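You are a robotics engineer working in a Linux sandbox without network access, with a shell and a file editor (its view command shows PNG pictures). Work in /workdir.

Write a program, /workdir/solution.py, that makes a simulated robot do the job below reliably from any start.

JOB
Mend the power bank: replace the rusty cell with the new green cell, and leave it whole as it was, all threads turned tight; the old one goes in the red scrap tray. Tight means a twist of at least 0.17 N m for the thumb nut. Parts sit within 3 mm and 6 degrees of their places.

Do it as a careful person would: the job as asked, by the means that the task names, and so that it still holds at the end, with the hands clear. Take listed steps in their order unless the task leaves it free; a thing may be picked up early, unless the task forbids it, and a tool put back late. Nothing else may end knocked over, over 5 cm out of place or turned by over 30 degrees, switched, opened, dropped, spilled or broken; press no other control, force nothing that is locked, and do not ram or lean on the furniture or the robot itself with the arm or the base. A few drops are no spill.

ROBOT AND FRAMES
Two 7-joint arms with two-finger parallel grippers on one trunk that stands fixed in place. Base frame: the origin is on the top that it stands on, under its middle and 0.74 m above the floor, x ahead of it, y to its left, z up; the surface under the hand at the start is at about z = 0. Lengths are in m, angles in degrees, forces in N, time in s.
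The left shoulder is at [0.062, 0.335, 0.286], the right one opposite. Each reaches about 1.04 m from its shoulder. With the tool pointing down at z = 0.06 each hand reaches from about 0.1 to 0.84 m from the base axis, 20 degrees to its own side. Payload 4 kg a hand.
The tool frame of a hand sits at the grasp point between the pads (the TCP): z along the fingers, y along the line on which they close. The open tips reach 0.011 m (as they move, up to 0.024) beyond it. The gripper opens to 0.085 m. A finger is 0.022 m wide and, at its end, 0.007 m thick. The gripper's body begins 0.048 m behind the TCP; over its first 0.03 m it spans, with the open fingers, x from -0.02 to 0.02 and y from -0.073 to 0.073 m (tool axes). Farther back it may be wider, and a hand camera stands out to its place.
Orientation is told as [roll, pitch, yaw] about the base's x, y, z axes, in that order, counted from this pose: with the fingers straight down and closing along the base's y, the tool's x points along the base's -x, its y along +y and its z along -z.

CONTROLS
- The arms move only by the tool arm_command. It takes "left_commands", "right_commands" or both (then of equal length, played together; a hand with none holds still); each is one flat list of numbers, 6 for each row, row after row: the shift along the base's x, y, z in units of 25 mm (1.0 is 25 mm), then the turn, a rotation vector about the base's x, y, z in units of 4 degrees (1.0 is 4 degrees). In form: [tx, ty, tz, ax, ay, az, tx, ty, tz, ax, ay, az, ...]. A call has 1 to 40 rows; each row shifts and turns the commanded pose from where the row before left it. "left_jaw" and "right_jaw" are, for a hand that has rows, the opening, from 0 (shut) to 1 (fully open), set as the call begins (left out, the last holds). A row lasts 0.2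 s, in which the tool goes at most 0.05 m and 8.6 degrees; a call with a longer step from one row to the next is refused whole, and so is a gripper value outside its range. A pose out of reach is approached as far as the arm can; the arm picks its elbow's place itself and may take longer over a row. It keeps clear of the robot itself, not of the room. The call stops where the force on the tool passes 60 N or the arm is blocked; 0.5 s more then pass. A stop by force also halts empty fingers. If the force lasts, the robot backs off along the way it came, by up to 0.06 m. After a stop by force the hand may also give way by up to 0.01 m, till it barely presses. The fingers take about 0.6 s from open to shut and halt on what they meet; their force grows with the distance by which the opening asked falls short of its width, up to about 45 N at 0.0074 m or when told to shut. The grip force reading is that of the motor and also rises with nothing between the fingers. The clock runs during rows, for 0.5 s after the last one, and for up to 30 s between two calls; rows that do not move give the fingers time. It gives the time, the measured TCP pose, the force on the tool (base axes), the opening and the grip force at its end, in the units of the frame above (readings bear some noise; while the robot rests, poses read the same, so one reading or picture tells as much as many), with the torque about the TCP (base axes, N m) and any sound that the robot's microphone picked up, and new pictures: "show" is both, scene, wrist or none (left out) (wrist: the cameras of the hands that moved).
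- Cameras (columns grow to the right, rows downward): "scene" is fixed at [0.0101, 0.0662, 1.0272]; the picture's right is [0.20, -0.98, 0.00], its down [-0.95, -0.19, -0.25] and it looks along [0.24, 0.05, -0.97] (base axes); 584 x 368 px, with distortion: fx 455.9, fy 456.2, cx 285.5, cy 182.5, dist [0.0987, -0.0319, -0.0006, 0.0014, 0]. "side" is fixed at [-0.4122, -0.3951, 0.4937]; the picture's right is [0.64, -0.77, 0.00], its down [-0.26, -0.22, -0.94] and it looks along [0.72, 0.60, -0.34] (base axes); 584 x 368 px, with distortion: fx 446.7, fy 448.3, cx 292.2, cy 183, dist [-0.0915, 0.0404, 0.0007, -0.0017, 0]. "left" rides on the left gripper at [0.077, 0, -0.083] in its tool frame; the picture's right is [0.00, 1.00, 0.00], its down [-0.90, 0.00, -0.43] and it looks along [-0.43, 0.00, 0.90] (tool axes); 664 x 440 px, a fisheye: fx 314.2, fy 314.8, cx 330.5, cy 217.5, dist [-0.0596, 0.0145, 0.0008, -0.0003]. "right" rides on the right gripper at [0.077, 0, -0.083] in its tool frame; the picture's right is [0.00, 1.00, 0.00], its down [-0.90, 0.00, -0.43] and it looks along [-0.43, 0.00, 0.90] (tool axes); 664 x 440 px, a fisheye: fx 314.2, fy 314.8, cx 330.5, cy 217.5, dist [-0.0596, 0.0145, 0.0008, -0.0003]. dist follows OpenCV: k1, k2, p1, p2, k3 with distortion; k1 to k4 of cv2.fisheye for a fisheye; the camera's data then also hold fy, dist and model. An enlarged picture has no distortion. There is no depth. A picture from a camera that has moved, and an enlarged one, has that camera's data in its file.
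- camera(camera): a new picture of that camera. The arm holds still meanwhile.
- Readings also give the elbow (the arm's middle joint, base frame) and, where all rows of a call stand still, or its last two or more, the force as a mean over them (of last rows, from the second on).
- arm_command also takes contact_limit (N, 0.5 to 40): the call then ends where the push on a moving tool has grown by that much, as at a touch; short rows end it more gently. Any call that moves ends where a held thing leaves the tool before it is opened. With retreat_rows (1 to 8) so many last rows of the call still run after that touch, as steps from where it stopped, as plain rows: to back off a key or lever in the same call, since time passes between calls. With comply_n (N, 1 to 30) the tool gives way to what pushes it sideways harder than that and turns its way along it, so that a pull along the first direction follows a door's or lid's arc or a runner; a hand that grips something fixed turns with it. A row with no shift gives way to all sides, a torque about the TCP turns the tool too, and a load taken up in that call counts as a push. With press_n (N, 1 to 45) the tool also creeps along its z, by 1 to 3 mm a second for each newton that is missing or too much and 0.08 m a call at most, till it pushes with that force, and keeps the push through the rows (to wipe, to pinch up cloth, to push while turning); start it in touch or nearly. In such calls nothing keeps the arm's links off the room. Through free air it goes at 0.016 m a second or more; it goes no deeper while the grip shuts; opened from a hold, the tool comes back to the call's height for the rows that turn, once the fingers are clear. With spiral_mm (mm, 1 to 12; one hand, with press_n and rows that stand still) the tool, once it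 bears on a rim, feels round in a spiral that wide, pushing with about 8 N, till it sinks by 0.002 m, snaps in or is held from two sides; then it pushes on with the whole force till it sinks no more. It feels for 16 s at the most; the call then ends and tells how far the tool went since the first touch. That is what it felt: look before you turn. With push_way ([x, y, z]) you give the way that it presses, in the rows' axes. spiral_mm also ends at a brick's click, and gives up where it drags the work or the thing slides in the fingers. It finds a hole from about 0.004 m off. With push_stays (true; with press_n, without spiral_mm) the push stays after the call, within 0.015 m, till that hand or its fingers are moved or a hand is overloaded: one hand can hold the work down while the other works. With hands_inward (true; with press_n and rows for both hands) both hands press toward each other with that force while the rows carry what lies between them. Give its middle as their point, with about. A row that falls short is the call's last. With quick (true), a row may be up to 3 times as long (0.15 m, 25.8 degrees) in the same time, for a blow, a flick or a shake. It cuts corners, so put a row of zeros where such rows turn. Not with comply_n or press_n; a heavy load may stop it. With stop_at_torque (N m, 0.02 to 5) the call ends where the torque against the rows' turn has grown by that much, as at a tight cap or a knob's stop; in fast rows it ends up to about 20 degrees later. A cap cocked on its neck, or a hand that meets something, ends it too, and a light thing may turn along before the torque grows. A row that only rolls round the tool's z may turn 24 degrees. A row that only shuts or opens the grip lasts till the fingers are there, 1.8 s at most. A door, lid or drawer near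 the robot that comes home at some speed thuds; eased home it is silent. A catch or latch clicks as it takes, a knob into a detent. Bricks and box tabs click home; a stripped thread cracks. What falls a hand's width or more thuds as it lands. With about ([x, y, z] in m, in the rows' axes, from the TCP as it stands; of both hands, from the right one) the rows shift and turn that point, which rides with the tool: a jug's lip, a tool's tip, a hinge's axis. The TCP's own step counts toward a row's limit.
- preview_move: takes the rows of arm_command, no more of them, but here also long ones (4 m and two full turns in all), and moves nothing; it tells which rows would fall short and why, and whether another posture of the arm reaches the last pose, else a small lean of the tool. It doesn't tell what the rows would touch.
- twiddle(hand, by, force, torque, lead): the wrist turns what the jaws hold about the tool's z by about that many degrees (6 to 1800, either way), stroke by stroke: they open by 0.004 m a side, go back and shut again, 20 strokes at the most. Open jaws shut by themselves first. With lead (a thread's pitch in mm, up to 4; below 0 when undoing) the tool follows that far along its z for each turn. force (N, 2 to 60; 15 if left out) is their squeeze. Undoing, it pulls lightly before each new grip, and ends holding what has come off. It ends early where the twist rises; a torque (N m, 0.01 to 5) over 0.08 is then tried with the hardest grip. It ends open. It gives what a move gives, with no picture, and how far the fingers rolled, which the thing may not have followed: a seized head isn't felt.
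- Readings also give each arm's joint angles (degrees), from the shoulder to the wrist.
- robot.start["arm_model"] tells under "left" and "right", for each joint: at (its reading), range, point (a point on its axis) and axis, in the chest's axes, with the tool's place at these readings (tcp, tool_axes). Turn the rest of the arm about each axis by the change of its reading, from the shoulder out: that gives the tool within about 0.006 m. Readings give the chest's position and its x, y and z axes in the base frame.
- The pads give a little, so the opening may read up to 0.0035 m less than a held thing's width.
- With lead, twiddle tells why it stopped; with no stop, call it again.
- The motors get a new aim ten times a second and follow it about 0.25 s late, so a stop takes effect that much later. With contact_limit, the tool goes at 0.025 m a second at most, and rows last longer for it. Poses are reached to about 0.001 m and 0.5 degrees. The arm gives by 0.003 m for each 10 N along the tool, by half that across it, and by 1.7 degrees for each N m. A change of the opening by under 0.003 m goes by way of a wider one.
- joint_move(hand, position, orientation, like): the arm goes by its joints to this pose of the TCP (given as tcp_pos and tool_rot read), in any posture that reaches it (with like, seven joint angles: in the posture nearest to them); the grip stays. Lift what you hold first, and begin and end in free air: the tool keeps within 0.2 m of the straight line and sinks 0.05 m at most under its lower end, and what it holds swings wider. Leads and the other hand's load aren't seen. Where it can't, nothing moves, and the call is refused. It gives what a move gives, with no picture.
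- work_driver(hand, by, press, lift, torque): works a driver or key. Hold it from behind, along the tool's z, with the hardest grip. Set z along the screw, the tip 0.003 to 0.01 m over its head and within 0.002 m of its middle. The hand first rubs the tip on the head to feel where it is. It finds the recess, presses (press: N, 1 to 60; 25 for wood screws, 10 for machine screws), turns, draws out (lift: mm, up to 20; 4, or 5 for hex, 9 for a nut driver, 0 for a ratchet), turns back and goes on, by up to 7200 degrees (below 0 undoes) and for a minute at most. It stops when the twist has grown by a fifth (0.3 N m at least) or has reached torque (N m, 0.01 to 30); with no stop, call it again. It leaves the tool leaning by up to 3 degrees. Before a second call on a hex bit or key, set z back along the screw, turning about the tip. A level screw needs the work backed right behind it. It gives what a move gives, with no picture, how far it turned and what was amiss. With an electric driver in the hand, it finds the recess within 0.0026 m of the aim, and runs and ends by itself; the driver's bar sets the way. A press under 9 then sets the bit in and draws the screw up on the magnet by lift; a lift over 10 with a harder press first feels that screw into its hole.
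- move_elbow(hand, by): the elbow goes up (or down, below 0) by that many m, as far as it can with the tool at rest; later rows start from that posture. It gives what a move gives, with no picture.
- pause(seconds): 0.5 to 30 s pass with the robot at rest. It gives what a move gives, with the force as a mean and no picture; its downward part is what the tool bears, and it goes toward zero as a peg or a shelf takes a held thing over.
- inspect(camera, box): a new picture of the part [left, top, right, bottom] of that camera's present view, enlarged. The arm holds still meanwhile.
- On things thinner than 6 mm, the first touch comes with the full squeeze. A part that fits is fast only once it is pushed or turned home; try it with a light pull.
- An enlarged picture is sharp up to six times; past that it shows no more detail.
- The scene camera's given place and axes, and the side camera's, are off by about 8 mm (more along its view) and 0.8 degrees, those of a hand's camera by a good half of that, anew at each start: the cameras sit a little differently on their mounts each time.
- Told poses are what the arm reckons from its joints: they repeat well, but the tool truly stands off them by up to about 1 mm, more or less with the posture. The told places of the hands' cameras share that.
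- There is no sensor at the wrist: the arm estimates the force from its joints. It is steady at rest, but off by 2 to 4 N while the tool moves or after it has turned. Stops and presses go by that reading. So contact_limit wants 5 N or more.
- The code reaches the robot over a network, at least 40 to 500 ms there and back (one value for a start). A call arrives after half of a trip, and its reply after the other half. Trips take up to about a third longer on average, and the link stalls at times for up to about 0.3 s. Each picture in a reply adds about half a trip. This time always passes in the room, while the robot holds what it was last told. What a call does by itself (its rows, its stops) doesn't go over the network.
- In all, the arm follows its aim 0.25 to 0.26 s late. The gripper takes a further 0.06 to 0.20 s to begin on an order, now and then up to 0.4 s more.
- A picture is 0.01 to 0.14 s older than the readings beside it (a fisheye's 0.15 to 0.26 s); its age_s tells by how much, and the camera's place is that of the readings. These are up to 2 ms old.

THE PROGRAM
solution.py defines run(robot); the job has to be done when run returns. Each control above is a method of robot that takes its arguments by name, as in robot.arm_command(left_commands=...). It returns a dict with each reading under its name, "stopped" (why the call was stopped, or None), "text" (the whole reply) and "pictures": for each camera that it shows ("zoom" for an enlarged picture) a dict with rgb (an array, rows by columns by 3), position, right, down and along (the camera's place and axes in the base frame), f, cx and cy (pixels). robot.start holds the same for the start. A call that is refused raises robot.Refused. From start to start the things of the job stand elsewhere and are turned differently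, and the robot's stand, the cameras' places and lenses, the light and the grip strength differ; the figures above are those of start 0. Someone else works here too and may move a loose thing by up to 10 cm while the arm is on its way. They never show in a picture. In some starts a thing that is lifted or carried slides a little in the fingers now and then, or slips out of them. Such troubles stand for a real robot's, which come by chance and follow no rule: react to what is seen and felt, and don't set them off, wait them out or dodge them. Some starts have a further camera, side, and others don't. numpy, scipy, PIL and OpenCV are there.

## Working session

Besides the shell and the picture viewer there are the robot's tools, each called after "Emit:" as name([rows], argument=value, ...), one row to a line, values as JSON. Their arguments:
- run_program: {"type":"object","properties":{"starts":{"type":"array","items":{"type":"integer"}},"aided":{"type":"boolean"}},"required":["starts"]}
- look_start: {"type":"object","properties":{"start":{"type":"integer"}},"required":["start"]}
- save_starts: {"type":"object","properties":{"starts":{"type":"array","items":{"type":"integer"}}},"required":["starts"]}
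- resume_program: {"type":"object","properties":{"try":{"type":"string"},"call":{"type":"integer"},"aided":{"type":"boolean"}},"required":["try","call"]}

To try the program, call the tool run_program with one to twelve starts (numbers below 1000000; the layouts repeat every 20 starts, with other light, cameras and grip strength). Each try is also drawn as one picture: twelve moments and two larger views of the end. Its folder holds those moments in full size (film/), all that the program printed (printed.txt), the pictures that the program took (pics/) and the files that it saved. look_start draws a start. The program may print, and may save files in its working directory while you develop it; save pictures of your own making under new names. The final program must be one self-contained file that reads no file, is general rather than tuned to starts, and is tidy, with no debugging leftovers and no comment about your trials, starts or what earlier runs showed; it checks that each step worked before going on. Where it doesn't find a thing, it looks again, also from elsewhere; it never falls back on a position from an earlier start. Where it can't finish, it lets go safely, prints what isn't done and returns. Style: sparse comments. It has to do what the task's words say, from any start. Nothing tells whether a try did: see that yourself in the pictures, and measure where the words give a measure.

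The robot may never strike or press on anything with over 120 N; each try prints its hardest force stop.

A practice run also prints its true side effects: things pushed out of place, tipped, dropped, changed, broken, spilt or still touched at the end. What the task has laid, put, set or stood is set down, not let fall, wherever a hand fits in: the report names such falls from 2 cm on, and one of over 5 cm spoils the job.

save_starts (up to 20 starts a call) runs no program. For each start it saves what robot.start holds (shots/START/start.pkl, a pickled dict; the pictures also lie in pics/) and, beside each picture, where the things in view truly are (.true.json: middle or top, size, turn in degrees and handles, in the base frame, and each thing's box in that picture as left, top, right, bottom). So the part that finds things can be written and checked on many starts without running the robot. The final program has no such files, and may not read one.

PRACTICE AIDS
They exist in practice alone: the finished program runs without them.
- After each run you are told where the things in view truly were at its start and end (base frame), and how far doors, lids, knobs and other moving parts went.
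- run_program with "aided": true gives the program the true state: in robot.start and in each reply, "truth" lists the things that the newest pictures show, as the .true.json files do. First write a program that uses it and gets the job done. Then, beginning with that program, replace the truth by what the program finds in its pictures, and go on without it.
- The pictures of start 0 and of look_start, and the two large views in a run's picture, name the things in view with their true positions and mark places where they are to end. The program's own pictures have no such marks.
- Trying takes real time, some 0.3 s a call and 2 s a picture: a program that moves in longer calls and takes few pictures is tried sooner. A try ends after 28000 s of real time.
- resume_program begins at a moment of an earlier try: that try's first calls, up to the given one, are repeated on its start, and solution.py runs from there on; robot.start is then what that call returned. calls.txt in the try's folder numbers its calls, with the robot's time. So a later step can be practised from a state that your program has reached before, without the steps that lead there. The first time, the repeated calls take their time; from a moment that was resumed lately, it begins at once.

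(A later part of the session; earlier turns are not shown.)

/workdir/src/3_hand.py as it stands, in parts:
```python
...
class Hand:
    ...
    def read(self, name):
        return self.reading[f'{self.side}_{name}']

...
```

```bash
cd /workdir && cat dev/harness.py; ls runs | tail -40; nproc; df -h /workdir | tail -1
```

```text
# ================= dev harness =================
import pickle as _pk, traceback as _tb, time as _time, sys as _sys
np.set_printoptions(suppress=True,linewidth=200)
_REC=None
class Rec:
    def __init__(s, r):
        s.r=r; s.start=r.start; s.Refused=r.Refused; s.n=0; s.t=r.start.get('time',0); s.truth=[]; s.left=None; s.slips=0; s.rng=np.random.default_rng(int(abs(sum(r.start['right_tcp_pos'])+sum(r.start['left_tcp_pos']))*1e4)+_SEED)
        s.f=open('log.pkl','wb'); s.dump('start',{},r.start)
    def dump(s,name,k,out):
        o={a:b for a,b in out.items() if a!='pictures'}
        o['pictures']={c:{a:(b if a!='rgb' else None) for a,b in p.items()} for c,p in (out.get('pictures') or {}).items()}
        _pk.dump((s.n,name,k,o),s.f); s.f.flush()
        if out.get('truth'): s.truth=out['truth']
        s.t=out.get('time',s.t); st=out.get('stopped') or ''
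        if 'spiral_mm' in k: say('spiral:',st,out['text'].split('time:')[0][:400])
        elif (st and 'as much as was asked' not in st) or out.get('heard'): say(f'{name}:',st[:110],out.get('heard') or '')
    def __getattr__(s,name):
        f=getattr(s.r,name)
        def g0(**k):
            out=f(**k); s.n+=1; s.dump(name,k,out); return out
        def g(**k):
            job=_JOB[0]
            if _HAZARD and name=='arm_command' and job and job.load and job.hand.held_width and 'press_n' not in k:
                h=job.hand.side; rows=k[h+'_commands']; n=len(rows)//6
                if np.any(rows) and s.slips<_MAXSLIPS:
                    if s.left is None: s.left=s.rng.exponential(_HAZARD)
                    if s.left<n*.2:
                        i=max(int(s.left/.2),1); s.left=None; s.slips+=1
                        g0(**{**k,h+'_commands':rows[:6*i]})
                        o=g0(**{h+'_commands':[0]*6,h+'_jaw':(job.load.kind.width+.008)/.085})
                        say('** SLIP',job.load.name,'at',_mm(o[h+'_tcp_pos']))
                        o=g0(**{h+'_commands':[0]*12,h+'_jaw':0.})
                        o['stopped']='the held thing left the tool'
                        return o
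                    s.left-=n*.2
            return g0(**k)
        return g
def say(*a): print(f'[{_REC.n} {_REC.t:.0f}s]' if _REC else '',*a)
_NAMES={'hood':'yellow hood','contact board':'board','first thumb nut':'nut','second thumb nut':'nut','new cell':'green cell','rusty cell':'rusty','tray':'red scrap'}
def _mm(v): return np.round(np.asarray(v)*1e3,1)
def _vs(thing,frame):
    c=[t for t in _REC.truth if _NAMES[thing.name] in t['name'] and 'centre' in t]
    if not c: return ''
    t=min(c,key=lambda t:norm(np.array(t['centre'])-frame[:3,3]))
    return f"err {_mm(frame[:3,3]-t['centre'])} yaw {0 if thing.kind.round else wrap(bearing(frame[:,0])-t['yaw'],180):.1f} Ttilt {t['tilt']}"
_lastq=[None]
def _wrapfn(name,post):
    f=globals()[name]
    def g(*a,**k):
        r=f(*a,**k); post(r,*a,**k); return r
    globals()[name]=g
def _wrap(cls,name,post=None,pre=None):
    if not hasattr(cls,name): return
    f=getattr(cls,name)
    def g(self,*a,**k):
        x=pre(self,*a,**k) if pre else None
        r=f(self,*a,**k)
        if post: post(self,x,r,*a,**k)
        return r
    setattr(cls,name,g)
def _q(r,*a,**k): _lastq[0]=np.round(r[1],2)
_wrapfn('fit',_q)
def _rf(r,views,marks,frame,*a):
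    solid=marks[0][0]
    if solid is STUD: say('   stud',_mm(r[0][:3,3]),'moved',_mm(r[0][:3,3]-frame[:3,3]),np.round(r[1],2))
    if solid is NUT.solid and a[0][2]==.004: say('   nut sits',_mm(r[0][:3,3]),np.round(r[1],2))
    if solid is RING: _rings.append(f'{_mm((inv(frame)@r[0])[:3,3])}q{r[1].min():.1f}')
_rings=[]
_wrapfn('refine',_rf)
def _rc(s,x,r,*a): say('   cells',*_rings,'bank',_mm(s.bank[:2,3]),round(bearing(s.bank[:,0]),2)); _rings.clear()
_wrap(Job,'read_cells',_rc)
_wrap(Scout,'confirm',lambda s,x,r,t,*a,**k: say('   locate',t.name,r,_mm(t.pose[:3,3]),f'{bearing(t.pose[:,0]):.1f} tilt {tilt(t.pose):.1f}',_lastq[0],_vs(t,t.pose)))
_wrap(Job,'search',lambda s,x,r,t,*a,**k: say('   search',t.name,_mm(t.pose[:3,3]),f'{bearing(t.pose[:,0]):.0f} tilt {tilt(t.pose):.0f}',_vs(t,t.pose)))
_wrap(Scout,'calibrate',lambda s,x,r,*a: say('   calib',s.hand.side,np.round(difference(s.hand.eye.mount,pose())*[1e3,1e3,1e3,1,1,1],2),_lastq[0],_vs(s.hood,s.hood.pose)))
_wrap(Carrier,'check_hold',lambda s,x,r,*a,**k: say('   hold',s.load.name,_mm(s.hold[:3,3]),'d',np.round(difference(s.hold,x)*[1e3,1e3,1e3,1,1,1],1),_lastq[0],f'w {s.hand.opening}',_vs(s.load,s.hand.tool@s.hold)),lambda s,*a,**k:s.hold.copy())
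_wrap(Carrier,'choose_grip',lambda s,x,r,t,*a,**k: say('   grip',t.name,s.hand.side,f'turn {turn_of(t.pose@r):.0f} lean {180-tilt(t.pose@r):.0f}'))
_wrap(Carrier,'let_go',None,lambda s,g,*a,**k: say('   let go',s.load.name,_mm(g[:3,3]),f'{bearing(g[:,0]):.0f} gap',_mm(s.gap(g))))
_wrap(Hand,'align',lambda s,x,r,g,*a,**k: say('     align',_REC.n-x,np.round(difference(s.tool,g)*[1e3,1e3,1e3,1,1,1],1)),lambda s,*a,**k:_REC.n)
_wrap(Hand,'touch',lambda s,x,r,g,*a,**k: say('     touch',bool(r),_mm(s.tool[:3,3]-g[:3,3]),'z',_mm(s.tool[2,3]),'F',s.read('contact_force')))
_wrap(Job,'rust_by_slot',lambda s,x,r,*a: say('   rust',np.round(list(r.values()),2)))
_wrap(View,'contrast',lambda s,x,r,*a: say('   contrast',round(r,2)))
_wrap(Scout,'tell_ends',lambda s,x,r,t: say('   axis',np.round(t.pose[:3,2],2)))
def _save(job,idx):
    st=dict(things=[{k:v for k,v in t.__dict__.items() if k!='kind'} for t in job.things],height=job.room.height,bank=job.bank,slot=job.slot,
        hand=job.hands.index(job.hand) if job.hand else None,hands=[dict(eye=h.eye.__dict__,parked=h.parked) for h in job.hands],idx=idx,time=_REC.t,n=_REC.n,
        start={k:v for k,v in _REC.start.items() if k in('arm_model','chest position')})
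    _pk.dump(st,open(f'state_{idx}.pkl','wb'))
def _load(job,st):
    for t,d in zip(job.things,st['things']): t.__dict__.update(d)
    job.room.height=st['height']; job.bank=st['bank']; job.slot=st['slot']; job.hand=job.hands[st['hand']]
    for h,d in zip(job.hands,st['hands']): h.eye.__dict__.update(d['eye']); h.parked=d['parked']
_steps=Job.steps
_JOB=[None]
def _steps2(self):
    _JOB[0]=self
    def w(i,name,f):
        first=[True]
        def g():
            say('==',i,name)
            if first[0]: _save(self,i); first[0]=False
            return f()
        return name,g
    all_=[w(i,*s) for i,s in enumerate(_steps(self))]
    if _STATE: _load(self,_STATE)
    all_=all_[_STATE['idx'] if _STATE else 0:_UNTIL]
    return _EXPERIMENT(self,all_) if _EXPERIMENT else all_
Job.steps=_steps2
_wrap(Carrier,'recover',None,lambda s,*a: say('!! TROUBLE; recover'))
_run=run
def run(robot):
    global _REC
    out=_sys.stdout; _sys.stdout=open('out.txt','w',1); _REC=Rec(robot); t0=_time.time()
    if _STATE: _REC.start={**_STATE['start'],**robot.start}; _REC.n=_STATE['n']
    try: _run(_REC)
    except Exception: print(_tb.format_exc()); print('CRASH',_tb.format_exc().splitlines()[-1],file=out)
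    say('end; real',round(_time.time()-t0)); _sys.stdout=out
    for l in open('out.txt'):
        if l.startswith(('Trying','Not done')): print(l[:130].strip())
_HAZARD=0; _MAXSLIPS=4; _SEED=0; _STATE=None; _UNTIL=None; _EXPERIMENT=None
018_start3
019_start3
020_start1
021_start0
021_start10
021_start12
021_start14
021_start15
021_start17
021_start18
021_start2
021_start3
021_start4
021_start5
021_start9
022_start0
022_start11
022_start13
022_start14
022_start16
022_start19
022_start4
022_start5
022_start6
022_start7
022_start8
022_start9
023_start0
024_start40
024_start41
024_start42
024_start43
024_start47
024_start50
024_start52
024_start54
024_start55
024_start57
024_start58
024_start59
2
/dev/vda        252G  3.7G   78G   5% /
```

```bash
cd /workdir && for s in 47 57 52 54; do echo "== $s"; cat runs/024_start$s/out.txt | cut -c1-170 | head -90; done
```

```text
== 47
[0 0s] == 0 find the parts
[30 60s]    calib right [ 2.64 -3.27 -1.71 -0.06  0.11  0.09] [0.85 0.89 0.88 0.88 0.88 0.88 0.88 0.86] err [ 0.7 -0.3  0.2] yaw 0.0 Ttilt 0
[30 60s]    search tray [ 317.7 -290.7   11.3] 90 tilt 0 err [-0.3 -0.7 -0.7] yaw -0.0 Ttilt 0
[30 60s]    search new cell [ 285.1 -164.4   32.4] 0 tilt 0 err [ 0.1  0.6 -0.6] yaw 0.0 Ttilt 0
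[30 60s] == 1 take off the first nut
[35 73s]    locate first thumb nut True [228.8  27.6 105.2] 90.0 tilt 0.0 [1. 1.] err [ 0.8 -0.4  0.2] yaw 0.0 Ttilt 0
[36 76s]      align 1 [ 0.  -0.2  0.3  0.1  0.1  0.1]
[37 78s]      touch False [-0.3 -0.1 -0.4] z 124.3 F [0.1, 2.1, 0.5]
[77 209s] twiddle: it has come off its thread and is still held 
[79 212s]      touch False [ 0.2 -0.4  0.3] z 150.4 F [-1.5, 1.4, 1.1]
[84 221s]    hold first thumb nut [ 0.6  1.1 18.1] d [ 0.6  1.1 -1.4  0.  -0.8  0. ] [0.94] w 0.0249 err [ 1.9 -1.   1. ] yaw 0.0 Ttilt 1
[87 227s] ** SLIP first thumb nut at [318.9  31.   47.3]
Trying to take off the first nut: the load slipped out of the fingers
[88 228s] !! TROUBLE; recover
[100 257s]    contrast 0.05
[100 257s]    axis [0. 0. 1.]
[100 257s]    search first thumb nut [321.9  28.9   7.1] 0 tilt 0 err [ 0.9 -0.1  0.1] yaw 0.0 Ttilt 0
[100 257s] == 1 take off the first nut
[100 257s] == 2 take off the second nut
[105 266s]    locate second thumb nut True [ 229.1 -108.4  105.2] 90.0 tilt 0.0 [0.96 0.96] err [ 1.1 -0.4  0.2] yaw 0.0 Ttilt 0
[109 273s]      align 4 [-0.  -0.3 -0.1 -0.1  0.1  0.1]
[110 275s]      touch False [ 0.1  0.5 -0.3] z 124.4 F [0.2, 1.4, -0.6]
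[150 392s] twiddle: it has come off its thread and is still held 
[152 395s]      touch False [ 0.6 -0.3  0.7] z 150.9 F [-0.1, 1.0, -1.9]
[154 399s] arm_command:  thud
[154 399s] ** SLIP second thumb nut at [ 229.4 -110.1  150.1]
Trying to take off the second nut: the load slipped out of the fingers
[155 401s] !! TROUBLE; recover
[174 448s]    contrast 0.48
[174 448s]    axis [ 0.  0. -1.]
[174 448s]    search second thumb nut [420.  -32.5   6.4] 180 tilt 180 err [ 2.  -2.5 -5.6] yaw 0.0 Ttilt 85
[174 448s] == 2 take off the second nut
[174 448s] == 3 lift off the hood
[175 448s]    grip hood right turn 90 lean 0
[182 460s]    locate hood True [229.1 -40.8  75.7] 90.0 tilt 0.0 [1.   0.98] err [1.1 0.2 0.7] yaw 0.0 Ttilt 0
[186 467s]      align 4 [-0.1  0.1  0.   0.1  0.1 -0.2]
[187 470s]      touch False [ 0.   0.1 -0.3] z 97.4 F [1.3, -1.1, -1.0]
[189 477s]      touch False [ 0.4 -0.5  0.1] z 169.5 F [-2.6, -2.0, -1.6]
[191 480s] ** SLIP hood at [241.5 -23.7 168.7]
Trying to lift off the hood: the load slipped out of the fingers
[192 482s] !! TROUBLE; recover
[200 501s]    search hood [245.6 -20.1  94.7] 100 tilt 18 err [ 4.6 -0.1  3.7] yaw -0.6 Ttilt 39
[200 501s] == 3 lift off the hood
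[201 501s]    grip hood right turn 102 lean 18
[206 512s]    search hood [241.3 -20.7  91.8] 100 tilt 38 err [ 0.3 -0.7  0.8] yaw -0.5 Ttilt 39
[206 512s]    locate hood False [241.3 -20.7  91.8] 100.5 tilt 38.3 [0.71 0.61] err [ 0.3 -0.7  0.8] yaw -0.5 Ttilt 39
[207 512s]    grip hood right turn 95 lean 38
[212 521s]    locate hood True [241.8 -20.7  91. ] 100.9 tilt 38.3 [0.93 0.9 ] err [ 0.8 -0.7  0. ] yaw -0.1 Ttilt 39
[213 524s]      align 1 [-0.1  0.1  0.9 -0.1  0.2 -0.2]
[214 528s]      touch False [-0.3  0.4 -0.5] z 107.8 F [-1.5, -0.1, 1.4]
[216 534s]      touch False [ 0.  -0.1  0.8] z 183.3 F [0.9, -0.7, -0.5]
[219 540s]    hold hood [-0.5  1.3 21.4] d [-0.   1.3 -0.4  0.2 -0.2 -0.2] [0.99] w 0.0441 err [ 1.2 -0.6  1. ] yaw 0.3 Ttilt 1
[221 545s]      touch True [-0.1 -0.2  9.6] z 46.2 F [1.0, -0.4, -0.4]
[221 545s]    let go hood [420.  190.   23.2] 60 gap 1.6
[223 549s] == 4 lift off the contact board
[224 549s]    grip contact board right turn 90 lean 0
[233 563s]    locate contact board True [228.8 -40.7  93. ] 89.9 tilt 31.7 [0.88 0.89] err [ 3.8  0.3 -4. ] yaw -0.1 Ttilt 31
[235 568s]      align 1 [ 0.  -0.  -0.5 -0.1  0.1  0.1]
[236 571s]      touch False [0.2 0.  0.2] z 115.3 F [-1.5, -0.2, 0.2]
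[239 575s] ** SLIP contact board at [215.5 -43.9 120.4]
Trying to lift off the contact board: the load slipped out of the fingers
[240 576s] !! TROUBLE; recover
[249 598s]    search contact board [229.6 -41.3  82.3] 90 tilt 0 err [ 0.6 -0.3 -4.7] yaw -0.2 Ttilt 0
[249 598s] == 4 lift off the contact board
[250 598s]    grip contact board right turn 90 lean 0
[257 611s]    locate contact board True [230.1 -41.   82.7] 89.9 tilt 0.0 [0.92 0.98] err [ 1.1  0.  -4.3] yaw -0.1 Ttilt 0
[261 618s]      align 4 [ 0.1 -0.3  0.2  0.4  0.2 -0.1]
[262 620s]      touch False [-0.3 -0.  -0.6] z 108.1 F [-2.0, -2.9, 1.2]
[264 625s]      touch False [0.3 0.1 0. ] z 150.4 F [1.4, 0.5, -0.1]
[267 631s]    hold contact board [ 0.   1.2 26.5] d [-0.   1.2  1.1 -0.  -0.6  0.1] [0.94] w 0.0159 err [ 0.7 -0.5 -5.4] yaw 0.1 Ttilt 0
[269 636s]      touch True [0.1 0.9 6.8] z 27.3 F [-0.7, -0.3, -1.8]
[269 636s]    let go contact board [180. 130.   2.] 30 gap -1.2
[271 639s] == 5 find the rusty cell
[278 650s]    cells [-0.2 -0.9  1.2]q1.0 [-0.2 -0.9  1.1]q1.0 [-0.  0.  0.]q0.0 [-0.2 -1.   1.2]q1.0 [-0.4 -1.2  0.7]q1.0 bank [229.7 -40.6] 89.83
[278 650s]    rust [0.   0.   0.94 0.   0.  ]
[278 650s] == 6 put the rusty cell in the tray
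[279 650s]    grip rusty cell right turn 90 lean 0
[285 659s]    cells [ 0. -0.  1.]q1.0 [0.  0.1 1. ]q1.0 [0. 0. 0.]q0.0 [0. 0. 1.]q1.0 [-0.1 -0.1  0.6]q1.0 bank [229.7 -40.6] 89.77
[289 666s]      align 2 [ 0.2  0.1  0.1 -0.1  0.1  0.2]
[290 669s]      touch False [ 0.1 -0.1  0. ] z 82.5 F [0.9, -1.1, 0.2]
[292 676s]      touch False [ 0.1  0.  -0.1] z 190.6 F [0.4, 0.5, -1.2]
[296 682s]    hold rusty cell [-1.4  1.2 34.6] d [-1.5  1.2  0.4 -0.  -0.2 -0. ] [0.61] w 0.0183 err [ 1.6 -2.2 -0.3] yaw 0.0 Ttilt 1
[296 682s]    locate tray True [ 319.3 -291.9   11.6] 90.0 tilt 0.0 [0.91] err [ 1.3 -1.9 -0.4] yaw 0.0 Ttilt 0
[298 688s]      touch True [0.  0.3 8.3] z 70.7 F [1.0, -0.9, 0.0]
[298 688s]    let go rusty cell [ 332.7 -290.7   35.8] 90 gap 0.3
[304 696s]    locate rusty cell True [ 331.9 -289.5   36.4] 90.0 tilt 0.0 [0.78 0.9 ] err [ 0.9 -0.5 -0.6] yaw 0.0 Ttilt 0
[304 696s] == 7 put in the new cell
[305 696s]    grip new cell right turn -15 lean 0
[310 704s]    cells [-0.3 -0.1  1.3]q1.0 [-0.4  0.1  1.1]q1.0 [0. 0. 0.]q0.0 [-0.4  0.1  1.1]q1.0 [-0.5 -0.1  0.5]q1.0 bank [229.7 -41. ] 89.78
[311 704s]    grip new cell right turn -15 lean 0
== 57
[0 0s] == 0 find the parts
[31 56s]    calib right [ 0.33 -2.9   0.93 -0.1   0.33 -0.16] [0.89 0.86 0.88 0.87 0.88 0.87 0.88 0.88] err [-0.6 -0.1  0.2] yaw -0.1 Ttilt 0
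[31 56s]    search tray [ 267.7 -200.3   11.9] 12 tilt 0 err [-1.3 -1.3 -0.1] yaw -0.6 Ttilt 0
[31 56s]    search new cell [ 89.8 -31.4  32.7] 0 tilt 0 err [-1.2  0.6 -0.3] yaw 0.0 Ttilt 0
[31 56s] == 1 take off the first nut
[36 70s]    locate first thumb nut True [227.5  27.9 105.3] 89.9 tilt 0.0 [0.98 1.  ] err [-0.5 -0.1  0.3] yaw 0.0 Ttilt 0
[40 76s]      align 4 [-0.1  0.5 -0.2  0.1 -0.1 -0.1]
[41 78s]      touch False [ 0.4 -0.3  0.1] z 124.9 F [2.7, 1.0, 0.1]
[81 206s] twiddle: it has come off its thread and is still held 
[83 209s]      touch False [ 0.  -0.3 -0.1] z 150.1 F [-0.7, 2.4, -0.7]
[88 218s]    hold first thumb nut [ 0.4  0.4 18.5] d [ 0.4  0.4 -1.   0.  -0.3  0. ] [0.98] w 0.0244 err [-1.1 -0.6  1.6] yaw 0.0 Ttilt 1
[91 224s] ** SLIP first thumb nut at [319.4 -48.7  26.4]
[92 226s]      touch True [-0.1  1.   9.5] z 26.5 F [-1.2, -0.7, -1.1]
[92 226s]    let go first thumb nut [320.  -50.    6.5] 0 gap 1.5
[94 229s] == 2 take off the second nut
[101 240s]    locate second thumb nut True [ 227.9 -108.3  105.2] 89.9 tilt 0.0 [0.93 0.98] err [-0.1 -0.3  0.2] yaw 0.0 Ttilt 0
[102 242s]      align 1 [-0.   0.1  0.5  0.1 -0.1  0. ]
[103 244s]      touch False [ 0.1 -0.1 -0.5] z 124.2 F [0.9, 0.2, 1.4]
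[143 357s] twiddle: it has come off its thread and is still held 
[145 360s]      touch False [0.1 0.6 0.2] z 150.3 F [0.9, -0.7, -1.0]
[150 369s]    hold second thumb nut [-1.2 -0.2 17.1] d [-1.2 -0.2 -2.4  0.  -0.2  0. ] [1.] w 0.0248 err [-0.3  0.1  0.5] yaw 0.0 Ttilt 1
[152 374s]      touch True [0.  0.4 8.7] z 24.3 F [1.5, 1.1, -0.7]
[152 374s]    let go second thumb nut [320.   30.    6.5] 30 gap 0.7
[154 378s] == 3 lift off the hood
[155 378s]    grip hood right turn 90 lean 0
[162 388s]    locate hood True [227.9 -40.1  75.5] 90.2 tilt 0.0 [0.98 0.95] err [-0.1 -0.1  0.5] yaw 0.2 Ttilt 0
[164 391s]      align 2 [-0.  -0.1  0.   0.  -0.3 -0. ]
[165 394s]      touch False [ 0.7  0.1 -0.3] z 97.2 F [-0.3, -0.2, -1.8]
[168 401s] ** SLIP hood at [227.9 -40.2 159.5]
Trying to lift off the hood: the load slipped out of the fingers
[169 402s] !! TROUBLE; recover
[177 420s]    search hood [227.5 -40.3  75.5] 90 tilt 0 err [-0.5 -0.3  0.5] yaw 0.1 Ttilt 0
[177 420s] == 3 lift off the hood
[178 420s]    grip hood right turn 90 lean 0
[183 430s]    locate hood True [227.7 -40.3  75.7] 90.1 tilt 0.0 [0.99 0.97] err [-0.3 -0.3  0.7] yaw 0.1 Ttilt 0
[185 433s]      align 2 [-0.   0.3 -0.2 -0.1  0.2  0.1]
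[186 436s]      touch False [0.4 0.1 0.8] z 98.5 F [1.9, -1.7, 1.3]
[188 442s]      touch False [-0.4  0.6 -0.3] z 170.0 F [0.8, 0.6, -1.4]
[190 446s] arm_command:  thud
[190 446s] ** SLIP hood at [339.9  12.  160.5]
Trying to lift off the hood: the load slipped out of the fingers
[191 447s] !! TROUBLE; recover
[199 465s]    search hood [427.4  -4.7  21.8] 88 tilt 0 err [-0.6 -0.7 -0.2] yaw -0.1 Ttilt 90
[199 465s] == 3 lift off the hood
[199 465s] == 4 lift off the contact board
[200 465s]    grip contact board right turn 90 lean 0
[207 476s]    locate contact board True [227.7 -39.6  82.6] 89.8 tilt 0.0 [0.96 0.98] err [-0.3  0.4 -4.4] yaw -0.2 Ttilt 0
[211 482s]      align 4 [ 0.5 -0.1  0.3  0.1 -0.2  0.1]
[212 484s]      touch False [-0.5 -0.3 -0.1] z 108.5 F [-0.5, 1.2, 0.7]
[214 489s]      touch False [ 0.   0.2 -0.4] z 150.5 F [-1.1, 0.5, -0.7]
[217 495s]    hold contact board [-0.2 -0.4 25.9] d [-0.7 -0.4  0.   0.  -0.1 -0.3] [0.99] w 0.016 err [-0.6  0.2 -4.1] yaw 0.1 Ttilt 0
[219 500s]      touch True [-0.1  0.9  7.8] z 27.7 F [-0.3, -0.2, -1.4]
[219 500s]    let go contact board [420. 210.   2.] 90 gap -0.2
[221 503s] == 5 find the rusty cell
[227 512s]    cells [ 0.8 -0.2  1.6]q1.0 [ 0.8 -0.2  1.9]q1.0 [0. 0. 0.]q0.0 [ 0.5 -0.1  2.1]q1.0 [ 0.3 -0.   1.9]q1.0 bank [227.5 -39.5] 90.02
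[227 512s]    rust [0.   0.   0.93 0.   0.  ]
[227 512s] == 6 put the rusty cell in the tray
[228 512s]    grip rusty cell right turn 90 lean 0
[234 519s]    cells [-0.7  0.2  0.1]q1.0 [-0.5  0.1  0.4]q1.0 [0. 0. 0.]q0.0 [-0.3  0.2  0.8]q1.0 [-0.3  0.2  0.6]q1.0 bank [227.3 -40. ] 90.07
[239 527s]      align 3 [ 0.2 -0.1 -0.4 -0.   0.2  0.3]
[240 530s]      touch False [-0.1  0.2  0.4] z 82.9 F [0.5, 0.1, 1.3]
[242 537s]      touch False [ 0.1 -0.3 -0.5] z 190.6 F [-0.4, -0.1, -1.9]
[244 540s] ** SLIP rusty cell at [249.6 -69.2 189.2]
Trying to put the rusty cell in the tray: the load slipped out of the fingers
[245 541s] !! TROUBLE; recover
[252 550s]    cells [0.7 0.  1.4]q1.0 [0.5 0.  1.4]q1.0 [0. 0. 0.]q0.0 [0.5 0.  1.6]q1.0 [0.4 0.  1.3]q1.0 bank [227.3 -39.5] 90.07
[252 550s]    rust [0. 0. 0. 0. 0.]
[258 565s]    search rusty cell [ 277.6 -112.5    9.7] 135 tilt 90 err [-1.4  0.5 -1.3] yaw 0.0 Ttilt 94
[258 565s] == 6 put the rusty cell in the tray
[259 565s]    grip rusty cell right turn -45 lean 30
[265 580s]    locate rusty cell True [ 276.5 -111.8   10.7] -44.1 tilt 90.0 [0.78 0.61] err [-2.5  1.2 -0.3] yaw 0.0 Ttilt 94
[269 587s]      align 4 [ 0.8 -0.8 -0.2 -0.1  0.3  0.2]
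[270 589s]      touch True [10.9 -9.1 22.4] z 51.9 F [2.9, 1.1, 3.0]
Trying to put the rusty cell in the tray: the fingers met something over the rusty cell
[270 589s] !! TROUBLE; recover
[272 593s] == 6 put the rusty cell in the tray
[273 593s]    grip rusty cell right turn 136 lean 30
[281 608s]    search rusty cell [325.  -66.    9.2] 134 tilt 90 err [-1.   1.   0.2] yaw 0.0 Ttilt 90
[281 608s]    locate rusty cell False [325.  -66.    9.2] 134.0 tilt 90.0 [0.83 0.89] err [-1.   1.   0.2] yaw 0.0 Ttilt 90
[282 608s]    grip rusty cell right turn -46 lean 15
[291 625s]    locate rusty cell True [324.4 -65.7   8.6] -45.5 tilt 90.0 [0.72 0.8 ] err [-1.6  1.3 -0.4] yaw 0.0 Ttilt 90
[295 632s]      align 4 [-0.9 -0.3 -0.3 -0.1 -0.1 -0. ]
[296 635s]      touch True [3.1 0.2 9.6] z 36.7 F [-1.2, -2.0, 3.8]
Trying to put the rusty cell in the tray: the fingers met something over the rusty cell
[296 635s] !! TROUBLE; recover
[298 639s] == 6 put the rusty cell in the tray
[299 639s]    grip rusty cell right turn 135 lean 15
[307 654s]    locate rusty cell True [324.5 -66.1   8.2] 134.0 tilt 90.0 [0.77 0.76] err [-1.5  0.9 -0.8] yaw 0.0 Ttilt 90
[309 658s]      align 2 [ 0.3  0.2 -0.3  0.   0.3  0.1]
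[310 660s]      touch True [ 3.9 -0.9  9.9] z 36.7 F [2.6, -0.9, 0.3]
== 52
[0 0s] == 0 find the parts
[31 55s]    calib right [-3.62  0.01 -4.79  0.01 -0.04  0.11] [0.84 0.88 0.87 0.9  0.88 0.88 0.87 0.89] err [0.1 0.5 0.2] yaw 0.2 Ttilt 0
[31 55s]    search tray [  90.6 -147.7   12.3] 45 tilt 0 err [-0.4 -0.7  0.3] yaw 0.1 Ttilt 0
[31 55s]    search new cell [349.8 151.4  32.5] 0 tilt 0 err [-0.2  0.4 -0.5] yaw 0.0 Ttilt 0
[31 55s] == 1 take off the first nut
[36 68s]    locate first thumb nut True [252.2 141.7 105.6] 45.2 tilt 0.0 [0.96 1.  ] err [0.2 0.7 0.6] yaw 0.0 Ttilt 0
[37 70s]      align 1 [ 0.3 -0.   0.5  0.1 -0.3 -0. ]
[38 72s]      touch False [-0.6 -0.1  0. ] z 125.1 F [0.1, 0.7, -0.5]
[78 198s] twiddle: it has come off its thread and is still held 
[80 201s]      touch False [-0.1 -0.1 -0.3] z 149.7 F [-0.1, 1.0, 0.1]
[85 208s]    hold first thumb nut [-1.   1.3 17.8] d [-1.   1.3 -1.7  0.  -1.6  0. ] [0.73] w 0.0248 err [ 0.7 -0.4  1.5] yaw 0.0 Ttilt 2
[87 214s]      touch True [-0.1 -0.1  9.5] z 25.8 F [0.3, -0.5, 0.8]
[87 214s]    let go first thumb nut [340.  230.    6.5] 60 gap 1.5
[89 217s] == 2 take off the second nut
[96 228s]    locate second thumb nut True [156.   45.1 105.1] 45.2 tilt 0.0 [0.94 0.98] err [0.  0.1 0.1] yaw 0.0 Ttilt 0
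[98 232s]      align 2 [-0.2 -0.2 -0.  -0.1 -0.2  0.2]
[99 234s]      touch False [ 0.2  0.1 -0.3] z 124.3 F [-0.8, -1.1, 0.7]
[139 342s] twiddle: it has come off its thread and is still held 
[141 345s]      touch False [ 0.3 -0.1 -0.1] z 150.1 F [1.3, 1.0, -1.5]
[146 354s]    hold second thumb nut [-0.6  0.8 18.3] d [-0.6  0.8 -1.2  0.  -1.   0. ] [0.69] w 0.0248 err [ 0.7 -1.2  1.5] yaw 0.0 Ttilt 1
[149 359s] ** SLIP second thumb nut at [260.  271.6  58.5]
Trying to take off the second nut: the load slipped out of the fingers
[150 361s] !! TROUBLE; recover
[163 388s]    contrast 0.06
[163 388s]    axis [0. 0. 1.]
[163 388s]    search second thumb nut [259.9 271.2   7. ] 0 tilt 0 err [0.9 0.2 0. ] yaw 0.0 Ttilt 0
[163 388s] == 2 take off the second nut
[163 388s] == 3 lift off the hood
[164 388s]    grip hood right turn 45 lean 0
[171 397s]    locate hood True [204.7  93.7  75.6] 45.6 tilt 0.0 [1.   0.98] err [ 0.7 -0.3  0.6] yaw 0.6 Ttilt 0
[174 402s]      align 3 [0.  0.1 0.7 0.  0.  0.1]
[175 405s]      touch False [ 0.  -0.6  0.1] z 97.7 F [0.8, -0.8, 1.7]
[177 411s]      touch False [0.5 0.3 0.2] z 169.7 F [-1.5, 1.4, -2.5]
[181 425s]    hold hood [ 0.1  0.3 28.1] d [-0.3  0.3  5.8  0.1 -0.1 -0.2] [0.99] w 0.0441 err [ 0.6 -0.3  0.9] yaw 0.2 Ttilt 0
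[183 429s]      touch True [-0.1  0.2  9.1] z 52.4 F [-0.8, -0.4, 2.2]
[183 429s]    let go hood [ 380.  -310.    23.2] 30 gap 1.0
[185 432s] == 4 lift off the contact board
[186 432s]    grip contact board right turn 45 lean 0
[195 448s]    locate contact board True [205.2  94.   82.8] 45.2 tilt 0.0 [0.96 0.99] err [ 1.2 -0.  -4.2] yaw 0.2 Ttilt 0
[197 452s]      align 2 [-0.1  0.1 -0.   0.   0.  -0.1]
[198 454s]      touch False [ 0.1  0.4 -0. ] z 108.8 F [0.4, 1.2, 1.2]
[200 458s]      touch False [0.7 0.2 0.2] z 151.1 F [-1.2, -0.5, -1.4]
[203 463s]    hold contact board [-0.5 -0.  26. ] d [-0.2 -0.   0.1  0.   0.  -0.1] [0.98] w 0.0161 err [ 0.2  0.5 -4.3] yaw -0.1 Ttilt 0
[206 468s] ** SLIP contact board at [ 80.9 171.2  34.7]
Trying to lift off the contact board: the load slipped out of the fingers
[207 470s] !! TROUBLE; recover
[216 488s]    search contact board [ 88.2 157.2   1.6] 31 tilt 0 err [ 0.2  0.2 -4.4] yaw 0.6 Ttilt 0
[216 488s] == 4 lift off the contact board
[216 488s] == 5 find the rusty cell
[221 497s]    cells [ 0.9 -0.8  0.5]q1.0 [ 0.8 -0.7  0.6]q1.0 [-0.  0.  0.]q0.0 [ 0.5 -0.3  0.9]q1.0 [ 0.2 -0.1  0.7]q1.0 bank [204.8  93.6] 45.63
[221 497s]    rust [0.   0.   0.94 0.   0.  ]
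[221 497s] == 6 put the rusty cell in the tray
[222 497s]    grip rusty cell right turn 46 lean 15
[228 505s]    cells [0.3 0.1 0.9]q1.0 [0.3 0.  1.2]q1.0 [ 0. -0.  0.]q0.0 [-0.2  0.1  1.4]q1.0 [-0.6  0.   1.1]q1.0 bank [204.7  93.7] 45.61
[234 514s]      align 4 [-0.4  0.3  0.4  0.1 -0.1  0.1]
[235 517s]      touch False [ 0.3 -0.2 -0.1] z 82.0 F [-1.7, 0.9, 0.0]
[237 524s]      touch False [ 0.  -0.5 -0.2] z 190.0 F [-0.2, -2.0, -2.4]
[241 529s]    hold rusty cell [ 4.8  0.2 32.8] d [-0.5  0.2 -0.7  0.  -0.8 -0. ] [0.78] w 0.0185 err [ 0.4 -0.6  1.2] yaw 0.0 Ttilt 0
[241 529s]    locate tray True [  90.2 -148.7   12.5] 45.3 tilt 0.0 [0.86] err [-0.8 -1.7  0.5] yaw 0.3 Ttilt 0
[243 534s]      touch True [-0.2 -0.6  8.7] z 70.4 F [0.6, 0.0, 0.9]
[243 534s]    let go rusty cell [ 111.8 -126.5   36.8] 45 gap 0.7
[249 542s]    locate rusty cell True [ 111.9 -126.5   37.2] 45.1 tilt 0.0 [0.97 0.97] err [ 0.9 -0.5  0.2] yaw 0.0 Ttilt 0
[249 542s] == 7 put in the new cell
[250 542s]    grip new cell right turn 46 lean 0
[255 548s]    cells [ 0.2 -0.2  0.5]q1.0 [ 0.1 -0.2  0.8]q1.0 [0. 0. 0.]q0.0 [-0.1 -0.1  1.3]q1.0 [-0.5 -0.1  0.9]q1.0 bank [204.8  93.5] 45.63
[256 548s]    grip new cell right turn 46 lean 0
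[262 557s]    locate new cell True [350.7 151.3  32.7] 45.6 tilt 0.0 [0.61 0.89] err [ 0.7  0.3 -0.3] yaw 0.0 Ttilt 0
[263 559s]      align 1 [ 0.2 -0.2  0.4 -0.1  0.2  0.2]
[264 561s]      touch False [ 0.4 -0.4 -0.1] z 66.6 F [0.5, 0.5, 0.7]
[266 565s]      touch False [-0.3  0.5 -0.3] z 96.3 F [-0.1, 0.1, -1.8]
[270 570s]    hold new cell [-0.7  0.3 33.2] d [-0.5  0.3 -0.9 -0.  -0.5 -0. ] [0.68] w 0.0185 err [ 0.7 -0.5  1.4] yaw 0.0 Ttilt 0
[272 576s]      touch False [ 0.2 -0.3 -0.4] z 122.3 F [1.5, -1.2, 0.9]
[273 577s]      align 1 [ 0.2 -0.3 -0.3 -0.1 -0.1 -0. ]
[275 582s] ** SLIP new cell at [204.6  94.4  82.8]
[276 584s]      touch True [-0.4  0.8  6.2] z 82.9 F [-1.0, 0.6, 0.2]
[276 584s]    let go new cell [204.8  93.5  48.5] 46 gap 1.2
[284 593s]    cells [0.3 0.5 0.4]q1.0 [0.1 0.5 0.4]q1.0 [0.2 1.  0.6]q1.0 [-0.1  0.4  0.5]q1.0 [-0.3  0.4  0.4]q1.0 bank [204.4  93.9] 45.56
[284 593s] == 8 put back the contact board
[285 593s]    grip contact board right turn 31 lean 0
[290 600s]    locate contact board True [ 88.2 157.2   1.4] 30.5 tilt 0.0 [0.98 0.99] err [ 0.2  0.2 -4.6] yaw 0.5 Ttilt 0
[291 602s]      align 1 [-0.3  0.1 -0.2 -0.1 -0.2 -0.1]
[292 604s]      touch False [-0.1  0.4 -0. ] z 27.4 F [-0.5, -0.4, 0.7]
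[294 608s]      touch False [ 0.6  0.3 -0.1] z 56.9 F [-0.1, 1.3, -2.9]
[297 612s]    hold contact board [-0.4  0.3 25.9] d [-0.3  0.3 -0.  -0.  -0.   0.2] [0.99] w 0.0161 err [ 0.1  0.1 -4.6] yaw 0.3 Ttilt 0
[299 616s]      touch False [ 0.6  0.3 -0.8] z 139.1 F [-0.8, -1.4, 1.9]
[300 617s]      align 1 [-0.  -0.4 -0.  -0.1  0.1  0.2]
[301 619s]      touch False [0.2 0.  0.4] z 129.3 F [0.2, 0.3, 0.4]
[302 619s]    hold contact board [-0.4  0.3 26. ] d [-0.  -0.   0.1  0.  -0.  -0.1] [0.96] w 0.0161 err [ 0.5  0.5 -4.7] yaw -0.2 Ttilt 0
[303 622s]      touch True [-0.1  0.9  4.4] z 108.4 F [1.2, 1.1, 1.3]
[303 622s]    let go contact board [204.4  93.9  83. ] 46 gap -0.6
== 54
[0 0s] == 0 find the parts
[29 59s]    calib right [ 0.19 -2.08 -8.72 -0.15  0.93 -0.01] [0.87 0.88 0.89 0.88 0.89 0.91 0.88 0.88] err [ 0.1 -0.3  0.2] yaw 0.2 Ttilt 0
[29 59s]    search tray [ 268.  -342.5   12.5] 90 tilt 0 err [-0.  -2.5  0.5] yaw -0.2 Ttilt 0
[29 59s]    search new cell [170.3 198.6  32.5] 0 tilt 0 err [-1.7 -1.4 -0.5] yaw 0.0 Ttilt 0
[29 59s] == 1 take off the first nut
[34 73s]    locate first thumb nut True [178.2 -22.1 105.5] 90.2 tilt 0.0 [1. 1.] err [ 0.2 -0.1  0.5] yaw 0.0 Ttilt 0
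[36 77s]      align 2 [-0.2  0.1  0.1  0.1 -0.1 -0. ]
[37 79s]      touch False [ 0.2 -0.1 -0.5] z 124.5 F [0.9, 0.5, -0.8]
[77 195s] twiddle: it has come off its thread and is still held 
[79 199s]      touch False [ 0.4 -0.3 -0.5] z 149.6 F [-0.4, -0.7, -0.6]
[84 208s]    hold first thumb nut [-0.3  0.3 14. ] d [-0.3  0.3 -5.5  0.  -0.5  0. ] [0.99] w 0.0248 err [-0.5 -0.1  0.7] yaw 0.0 Ttilt 0
[86 214s]      touch True [-0.4 -0.3 11.5] z 24.0 F [1.6, 0.0, 0.3]
[86 214s]    let go first thumb nut [280.  -90.    6.5] 0 gap 3.5
[88 217s] == 2 take off the second nut
[116 276s]    calib left [ 0.11 -0.55 -2.58 -0.31  0.01 -0.27] [0.91 0.94 0.95 0.94 0.95 0.94 0.94 0.94] err [0.5 0.5 0.2] yaw 0.1 Ttilt 0
[121 289s]    locate second thumb nut True [ 178.5 -158.6  105.3] 90.2 tilt 0.0 [1.   0.98] err [0.5 0.4 0.3] yaw 0.0 Ttilt 0
[122 291s]      align 1 [ 0.2 -0.1 -0.2  0.   0.  -0. ]
[123 294s]      touch False [ 0.4 -0.2  0. ] z 124.8 F [-0.5, 1.1, -0.3]
[163 431s] twiddle: it has come off its thread and is still held 
[165 434s]      touch False [0.1 0.4 0.3] z 150.4 F [0.5, 0.3, -0.7]
[169 441s]    hold second thumb nut [-0.2  0.8 18.2] d [-0.2  0.8 -1.3  0.  -0.7  0. ] [0.96] w 0.0248 err [0.4 0.  1. ] yaw 0.0 Ttilt 0
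[171 447s]      touch True [-0.8 -0.5  9.6] z 26.3 F [0.2, 0.2, 2.4]
[171 447s]    let go second thumb nut [280.  -10.    6.5] -30 gap 1.6
[173 451s] == 3 lift off the hood
[174 451s]    grip hood left turn -90 lean 0
[181 462s]    locate hood True [177.8 -91.2  75.8] 90.0 tilt 0.0 [1.   0.99] err [-0.2 -0.2  0.8] yaw 0.0 Ttilt 0
[182 464s]      align 1 [ 0.4  0.1 -0.3 -0.   0.2  0.2]
[183 467s]      touch False [ 0.8 -0.5  0.6] z 98.4 F [0.0, -1.1, 0.3]
[185 473s]      touch False [-0.4  0.   0.2] z 170.1 F [-0.6, -0.2, -1.7]
[188 478s]    hold hood [ 0.1  0.2 22.7] d [ 0.4  0.2  0.1  0.  -0.2  0. ] [1.] w 0.0439 err [ 0.6 -0.1  0.3] yaw 0.0 Ttilt 0
[190 484s]      touch True [ 0.9 -0.4  8.9] z 46.8 F [0.0, 0.6, 1.1]
[190 484s]    let go hood [360.   30.   23.2] 90 gap 0.9
[192 487s] == 4 lift off the contact board
[193 487s]    grip contact board left turn -90 lean 0
[202 500s]    locate contact board True [178.6 -90.9  83. ] 90.1 tilt 0.0 [0.94 0.88] err [ 0.6  0.1 -4. ] yaw 0.1 Ttilt 0
[203 503s]      align 1 [ 0.   0.2 -0.2 -0.1  0.2 -0.1]
[204 505s]      touch False [ 0.3  0.1 -0.1] z 108.9 F [-0.3, 0.6, -0.1]
[206 509s]      touch False [-0.1 -0.7  0.2] z 151.1 F [-1.6, 0.2, -1.9]
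[209 516s]    hold contact board [ 0.1  0.2 26. ] d [-0.1  0.2  0.1 -0.  -0.2  0.1] [0.98] w 0.016 err [ 0.6  0.5 -4.4] yaw -0.3 Ttilt 0
[211 522s]      touch True [ 0.4 -0.9  8. ] z 28.0 F [-0.2, 0.0, 0.9]
[211 522s]    let go contact board [400. 190.   2.] 150 gap 0.0
[213 525s] == 5 find the rusty cell
[219 535s]    cells [-0.2  0.   0. ]q1.0 [-0.4 -0.   0.1]q1.0 [0. 0. 0.]q0.0 [-0.5 -0.1  0.1]q1.0 [-0.6  0.   0.2]q1.0 bank [178.1 -90.7] 90.19
[219 535s]    rust [0.   0.   0.93 0.   0.  ]
[219 535s] == 6 put the rusty cell in the tray
[220 535s]    grip rusty cell left turn -90 lean 0
[226 544s]    cells [ 0.3 -0.1  0.3]q1.0 [ 0.1 -0.   0.3]q1.0 [-0.  0.  0.]q0.0 [-0.1 -0.1  0.2]q1.0 [-0.2 -0.1  0.3]q1.0 bank [178.2 -90.7] 90.17
[232 554s]      align 4 [ 0.5 -0.4  0.   0.   0.  -0.2]
[233 557s]      touch False [-0.5  1.   0. ] z 82.5 F [0.1, 1.2, -0.5]
[236 562s] ** SLIP rusty cell at [177.6 -90.   97.2]
[237 563s]      touch True [ -0.1  -0.2 -93.5] z 97.2 F [0.6, 0.3, -0.8]
Trying to put the rusty cell in the tray: the rusty cell does not come away: the held thing left the tool
[237 563s] !! TROUBLE; recover
[238 569s]      touch False [-0.3 -0.2 -0.7] z 190.0 F [0.0, 0.1, -0.4]
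[242 574s]    hold rusty cell [ 0.9  0.  34.2] d [0. 0. 0. 0. 0. 0.] [0.36] w 0.0185 err [ 0.7  0.3 14.4] yaw 0.0 Ttilt 1
[244 579s]      touch True [ 0.  -0.  22.2] z 80.9 F [-1.2, 1.0, 1.9]
Trying to put the rusty cell in the tray: the rusty cell did not come to rest
[244 579s] !! TROUBLE; recover
[246 583s] ** SLIP rusty cell at [ 299.9 -169.3   96.5]
Trying to put the rusty cell in the tray: the load slipped out of the fingers
[247 584s] !! TROUBLE; recover
[258 607s]    search rusty cell [ 300.1 -170.3   31.4] 0 tilt 0 err [ 0.1 -0.3 -1.6] yaw 0.0 Ttilt 0
[258 607s] == 6 put the rusty cell in the tray
[259 607s]    grip rusty cell left turn -75 lean 0
[264 618s]    locate rusty cell True [ 300.4 -170.7   31.5] -74.8 tilt 0.0 [0.69 0.66] err [ 0.4 -0.7 -1.5] yaw 0.0 Ttilt 0
[266 622s]      align 2 [ 0.  -0.2  0.3  0.1 -0.1 -0.1]
[267 625s]      touch False [ 0.7  0.2 -0.7] z 64.8 F [-0.8, 0.2, -0.1]
[269 629s]      touch False [-1.  -0.2  0.6] z 96.8 F [-1.5, 2.3, -1.9]
[273 634s]    hold rusty cell [-1.3  0.1 32.2] d [-0.9  0.1 -1.5  0.  -0.3  0. ] [0.62] w 0.0179 err [0.7 0.8 0.2] yaw 0.0 Ttilt 1
[273 634s]    locate tray True [ 268.5 -340.6   12.4] 90.2 tilt 0.0 [0.87] err [ 0.5 -0.6  0.4] yaw 0.2 Ttilt 0
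[275 640s]      touch True [-0.5 -0.9  8.1] z 69.3 F [0.7, -0.3, 2.0]
[275 640s]    let go rusty cell [ 253.1 -312.4   37. ] -90 gap 0.1
[281 648s]    locate rusty cell True [ 252.6 -313.8   36.8] -90.2 tilt 0.0 [0.93 0.88] err [ 0.6  0.2 -0.2] yaw 0.0 Ttilt 0
[281 648s] == 7 put in the new cell
[291 674s]    grip new cell right turn 75 lean 0
[296 682s]    cells [-0.1  0.5  0.4]q1.0 [-0.3  0.4  0.5]q1.0 [0. 0. 0.]q0.0 [-0.4  0.3  0.8]q1.0 [-0.5  0.3  0.3]q1.0 bank [177.8 -91. ] 90.06
[297 682s]    grip new cell right turn 75 lean 0
[302 691s]    locate new cell True [171.9 199.5  32.6] 75.1 tilt 0.0 [0.64 0.89] err [-0.1 -0.5 -0.4] yaw 0.0 Ttilt 0
[306 698s]      align 4 [ 0.6  0.2 -0.6 -0.1  0.  -0.2]
[307 701s]      touch False [-0.7  0.2  0.7] z 67.3 F [-1.1, 0.2, -0.1]
[309 705s]      touch False [ 0.2  0.  -0.6] z 96.8 F [0.5, 0.1, -0.3]
[313 712s]    hold new cell [-0.8  0.3 33.8] d [-0.6  0.3 -1.1 -0.  -0.4 -0. ] [0.78] w 0.0185 err [ 0.3 -0.5  0.9] yaw 0.0 Ttilt 0
[315 718s]      touch False [-0.6  0.  -0.5] z 122.8 F [-0.9, -0.6, 0.1]
[319 725s]      align 4 [-0.1 -0.3 -0.3  0.2 -0.2  0.1]
[320 728s]      touch True [0.4 0.7 6.3] z 83.6 F [1.5, -1.1, 1.1]
[320 728s]    let go new cell [177.8 -91.   48.5] 90 gap 1.3
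[328 740s]    cells [ 0.7 -0.3  0.8]q1.0 [ 0.4 -0.2  0.8]q1.0 [ 0.9 -0.3  0.9]q1.0 [ 0.1 -0.1  0.8]q1.0 [-0.1 -0.   0.7]q1.0 bank [178.  -90.6] 90.2
[328 740s] == 8 put back the contact board
[329 740s]    grip contact board right turn 150 lean 0
[334 749s]    locate contact board True [400.2 189.    1.8] 150.3 tilt 0.0 [0.97 1.  ] err [ 0.2  0.  -4.2] yaw 0.3 Ttilt 0
```

```bash
cd /workdir && for d in runs/02[1-4]_*; do python3 - $d <<'E'
import sys,re
L=open(sys.argv[1]+'/out.txt').read().splitlines()
out=[]
for i,l in enumerate(L):
    if 'left the tool' in l and 'arm_command' in l:
        st=[x for x in L[:i] if '==' in x][-1]
        nx=[x for x in L[i:i+14] if 'search' in x][:1]
        out.append(st.split('==')[1][:28]+' -> '+(re.sub(r'.*search ','',nx[0])[:120] if nx else ''))
if out: print(sys.argv[1]); print('\n'.join('   '+o for o in out))
E
done
```

```text
runs/021_start5
    1 take off the first nut -> first thumb nut [367.3   4.2   6.9] 0 tilt 180 err [ 0.3  0.2 -0.1] yaw 0.0 Ttilt 180
runs/022_start11
    2 take off the second nut -> second thumb nut [294.2  25.    6.5] 0 tilt 0 err [ 0.2 -1.  -0.5] yaw 0.0 Ttilt 0
runs/022_start5
    10 tighten the first nut -> first thumb nut [341.2 244.5  12.5] 169 tilt 90 err [-0.8 -0.5  0.5] yaw 0.0 Ttilt 85
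    10 tighten the first nut -> first thumb nut [360.4 230.3   6.2] 0 tilt 0 err [ 0.4 -0.7 -0.8] yaw 0.0 Ttilt 0
runs/022_start7
    10 tighten the first nut -> first thumb nut [289.8   6.2   6.5] 180 tilt 0 err [-0.2 -0.8 -0.5] yaw 0.0 Ttilt 0
runs/024_start47
    11 tighten the second nut -> 
runs/024_start52
    9 put back the hood -> hood [ 292.1 -318.8   23.1] 30 tilt 0 err [0.1 0.2 0.1] yaw -0.1 Ttilt 0
runs/024_start54
    9 put back the hood -> hood [348.9 125.   22.7] 60 tilt 0 err [-0.1  0.   0.7] yaw 0.7 Ttilt 90
runs/024_start55
    9 put back the hood -> hood [413.8  88.6  23.2] 99 tilt 0 err [ 0.8 -1.4  0.2] yaw 0.4 Ttilt 0
```

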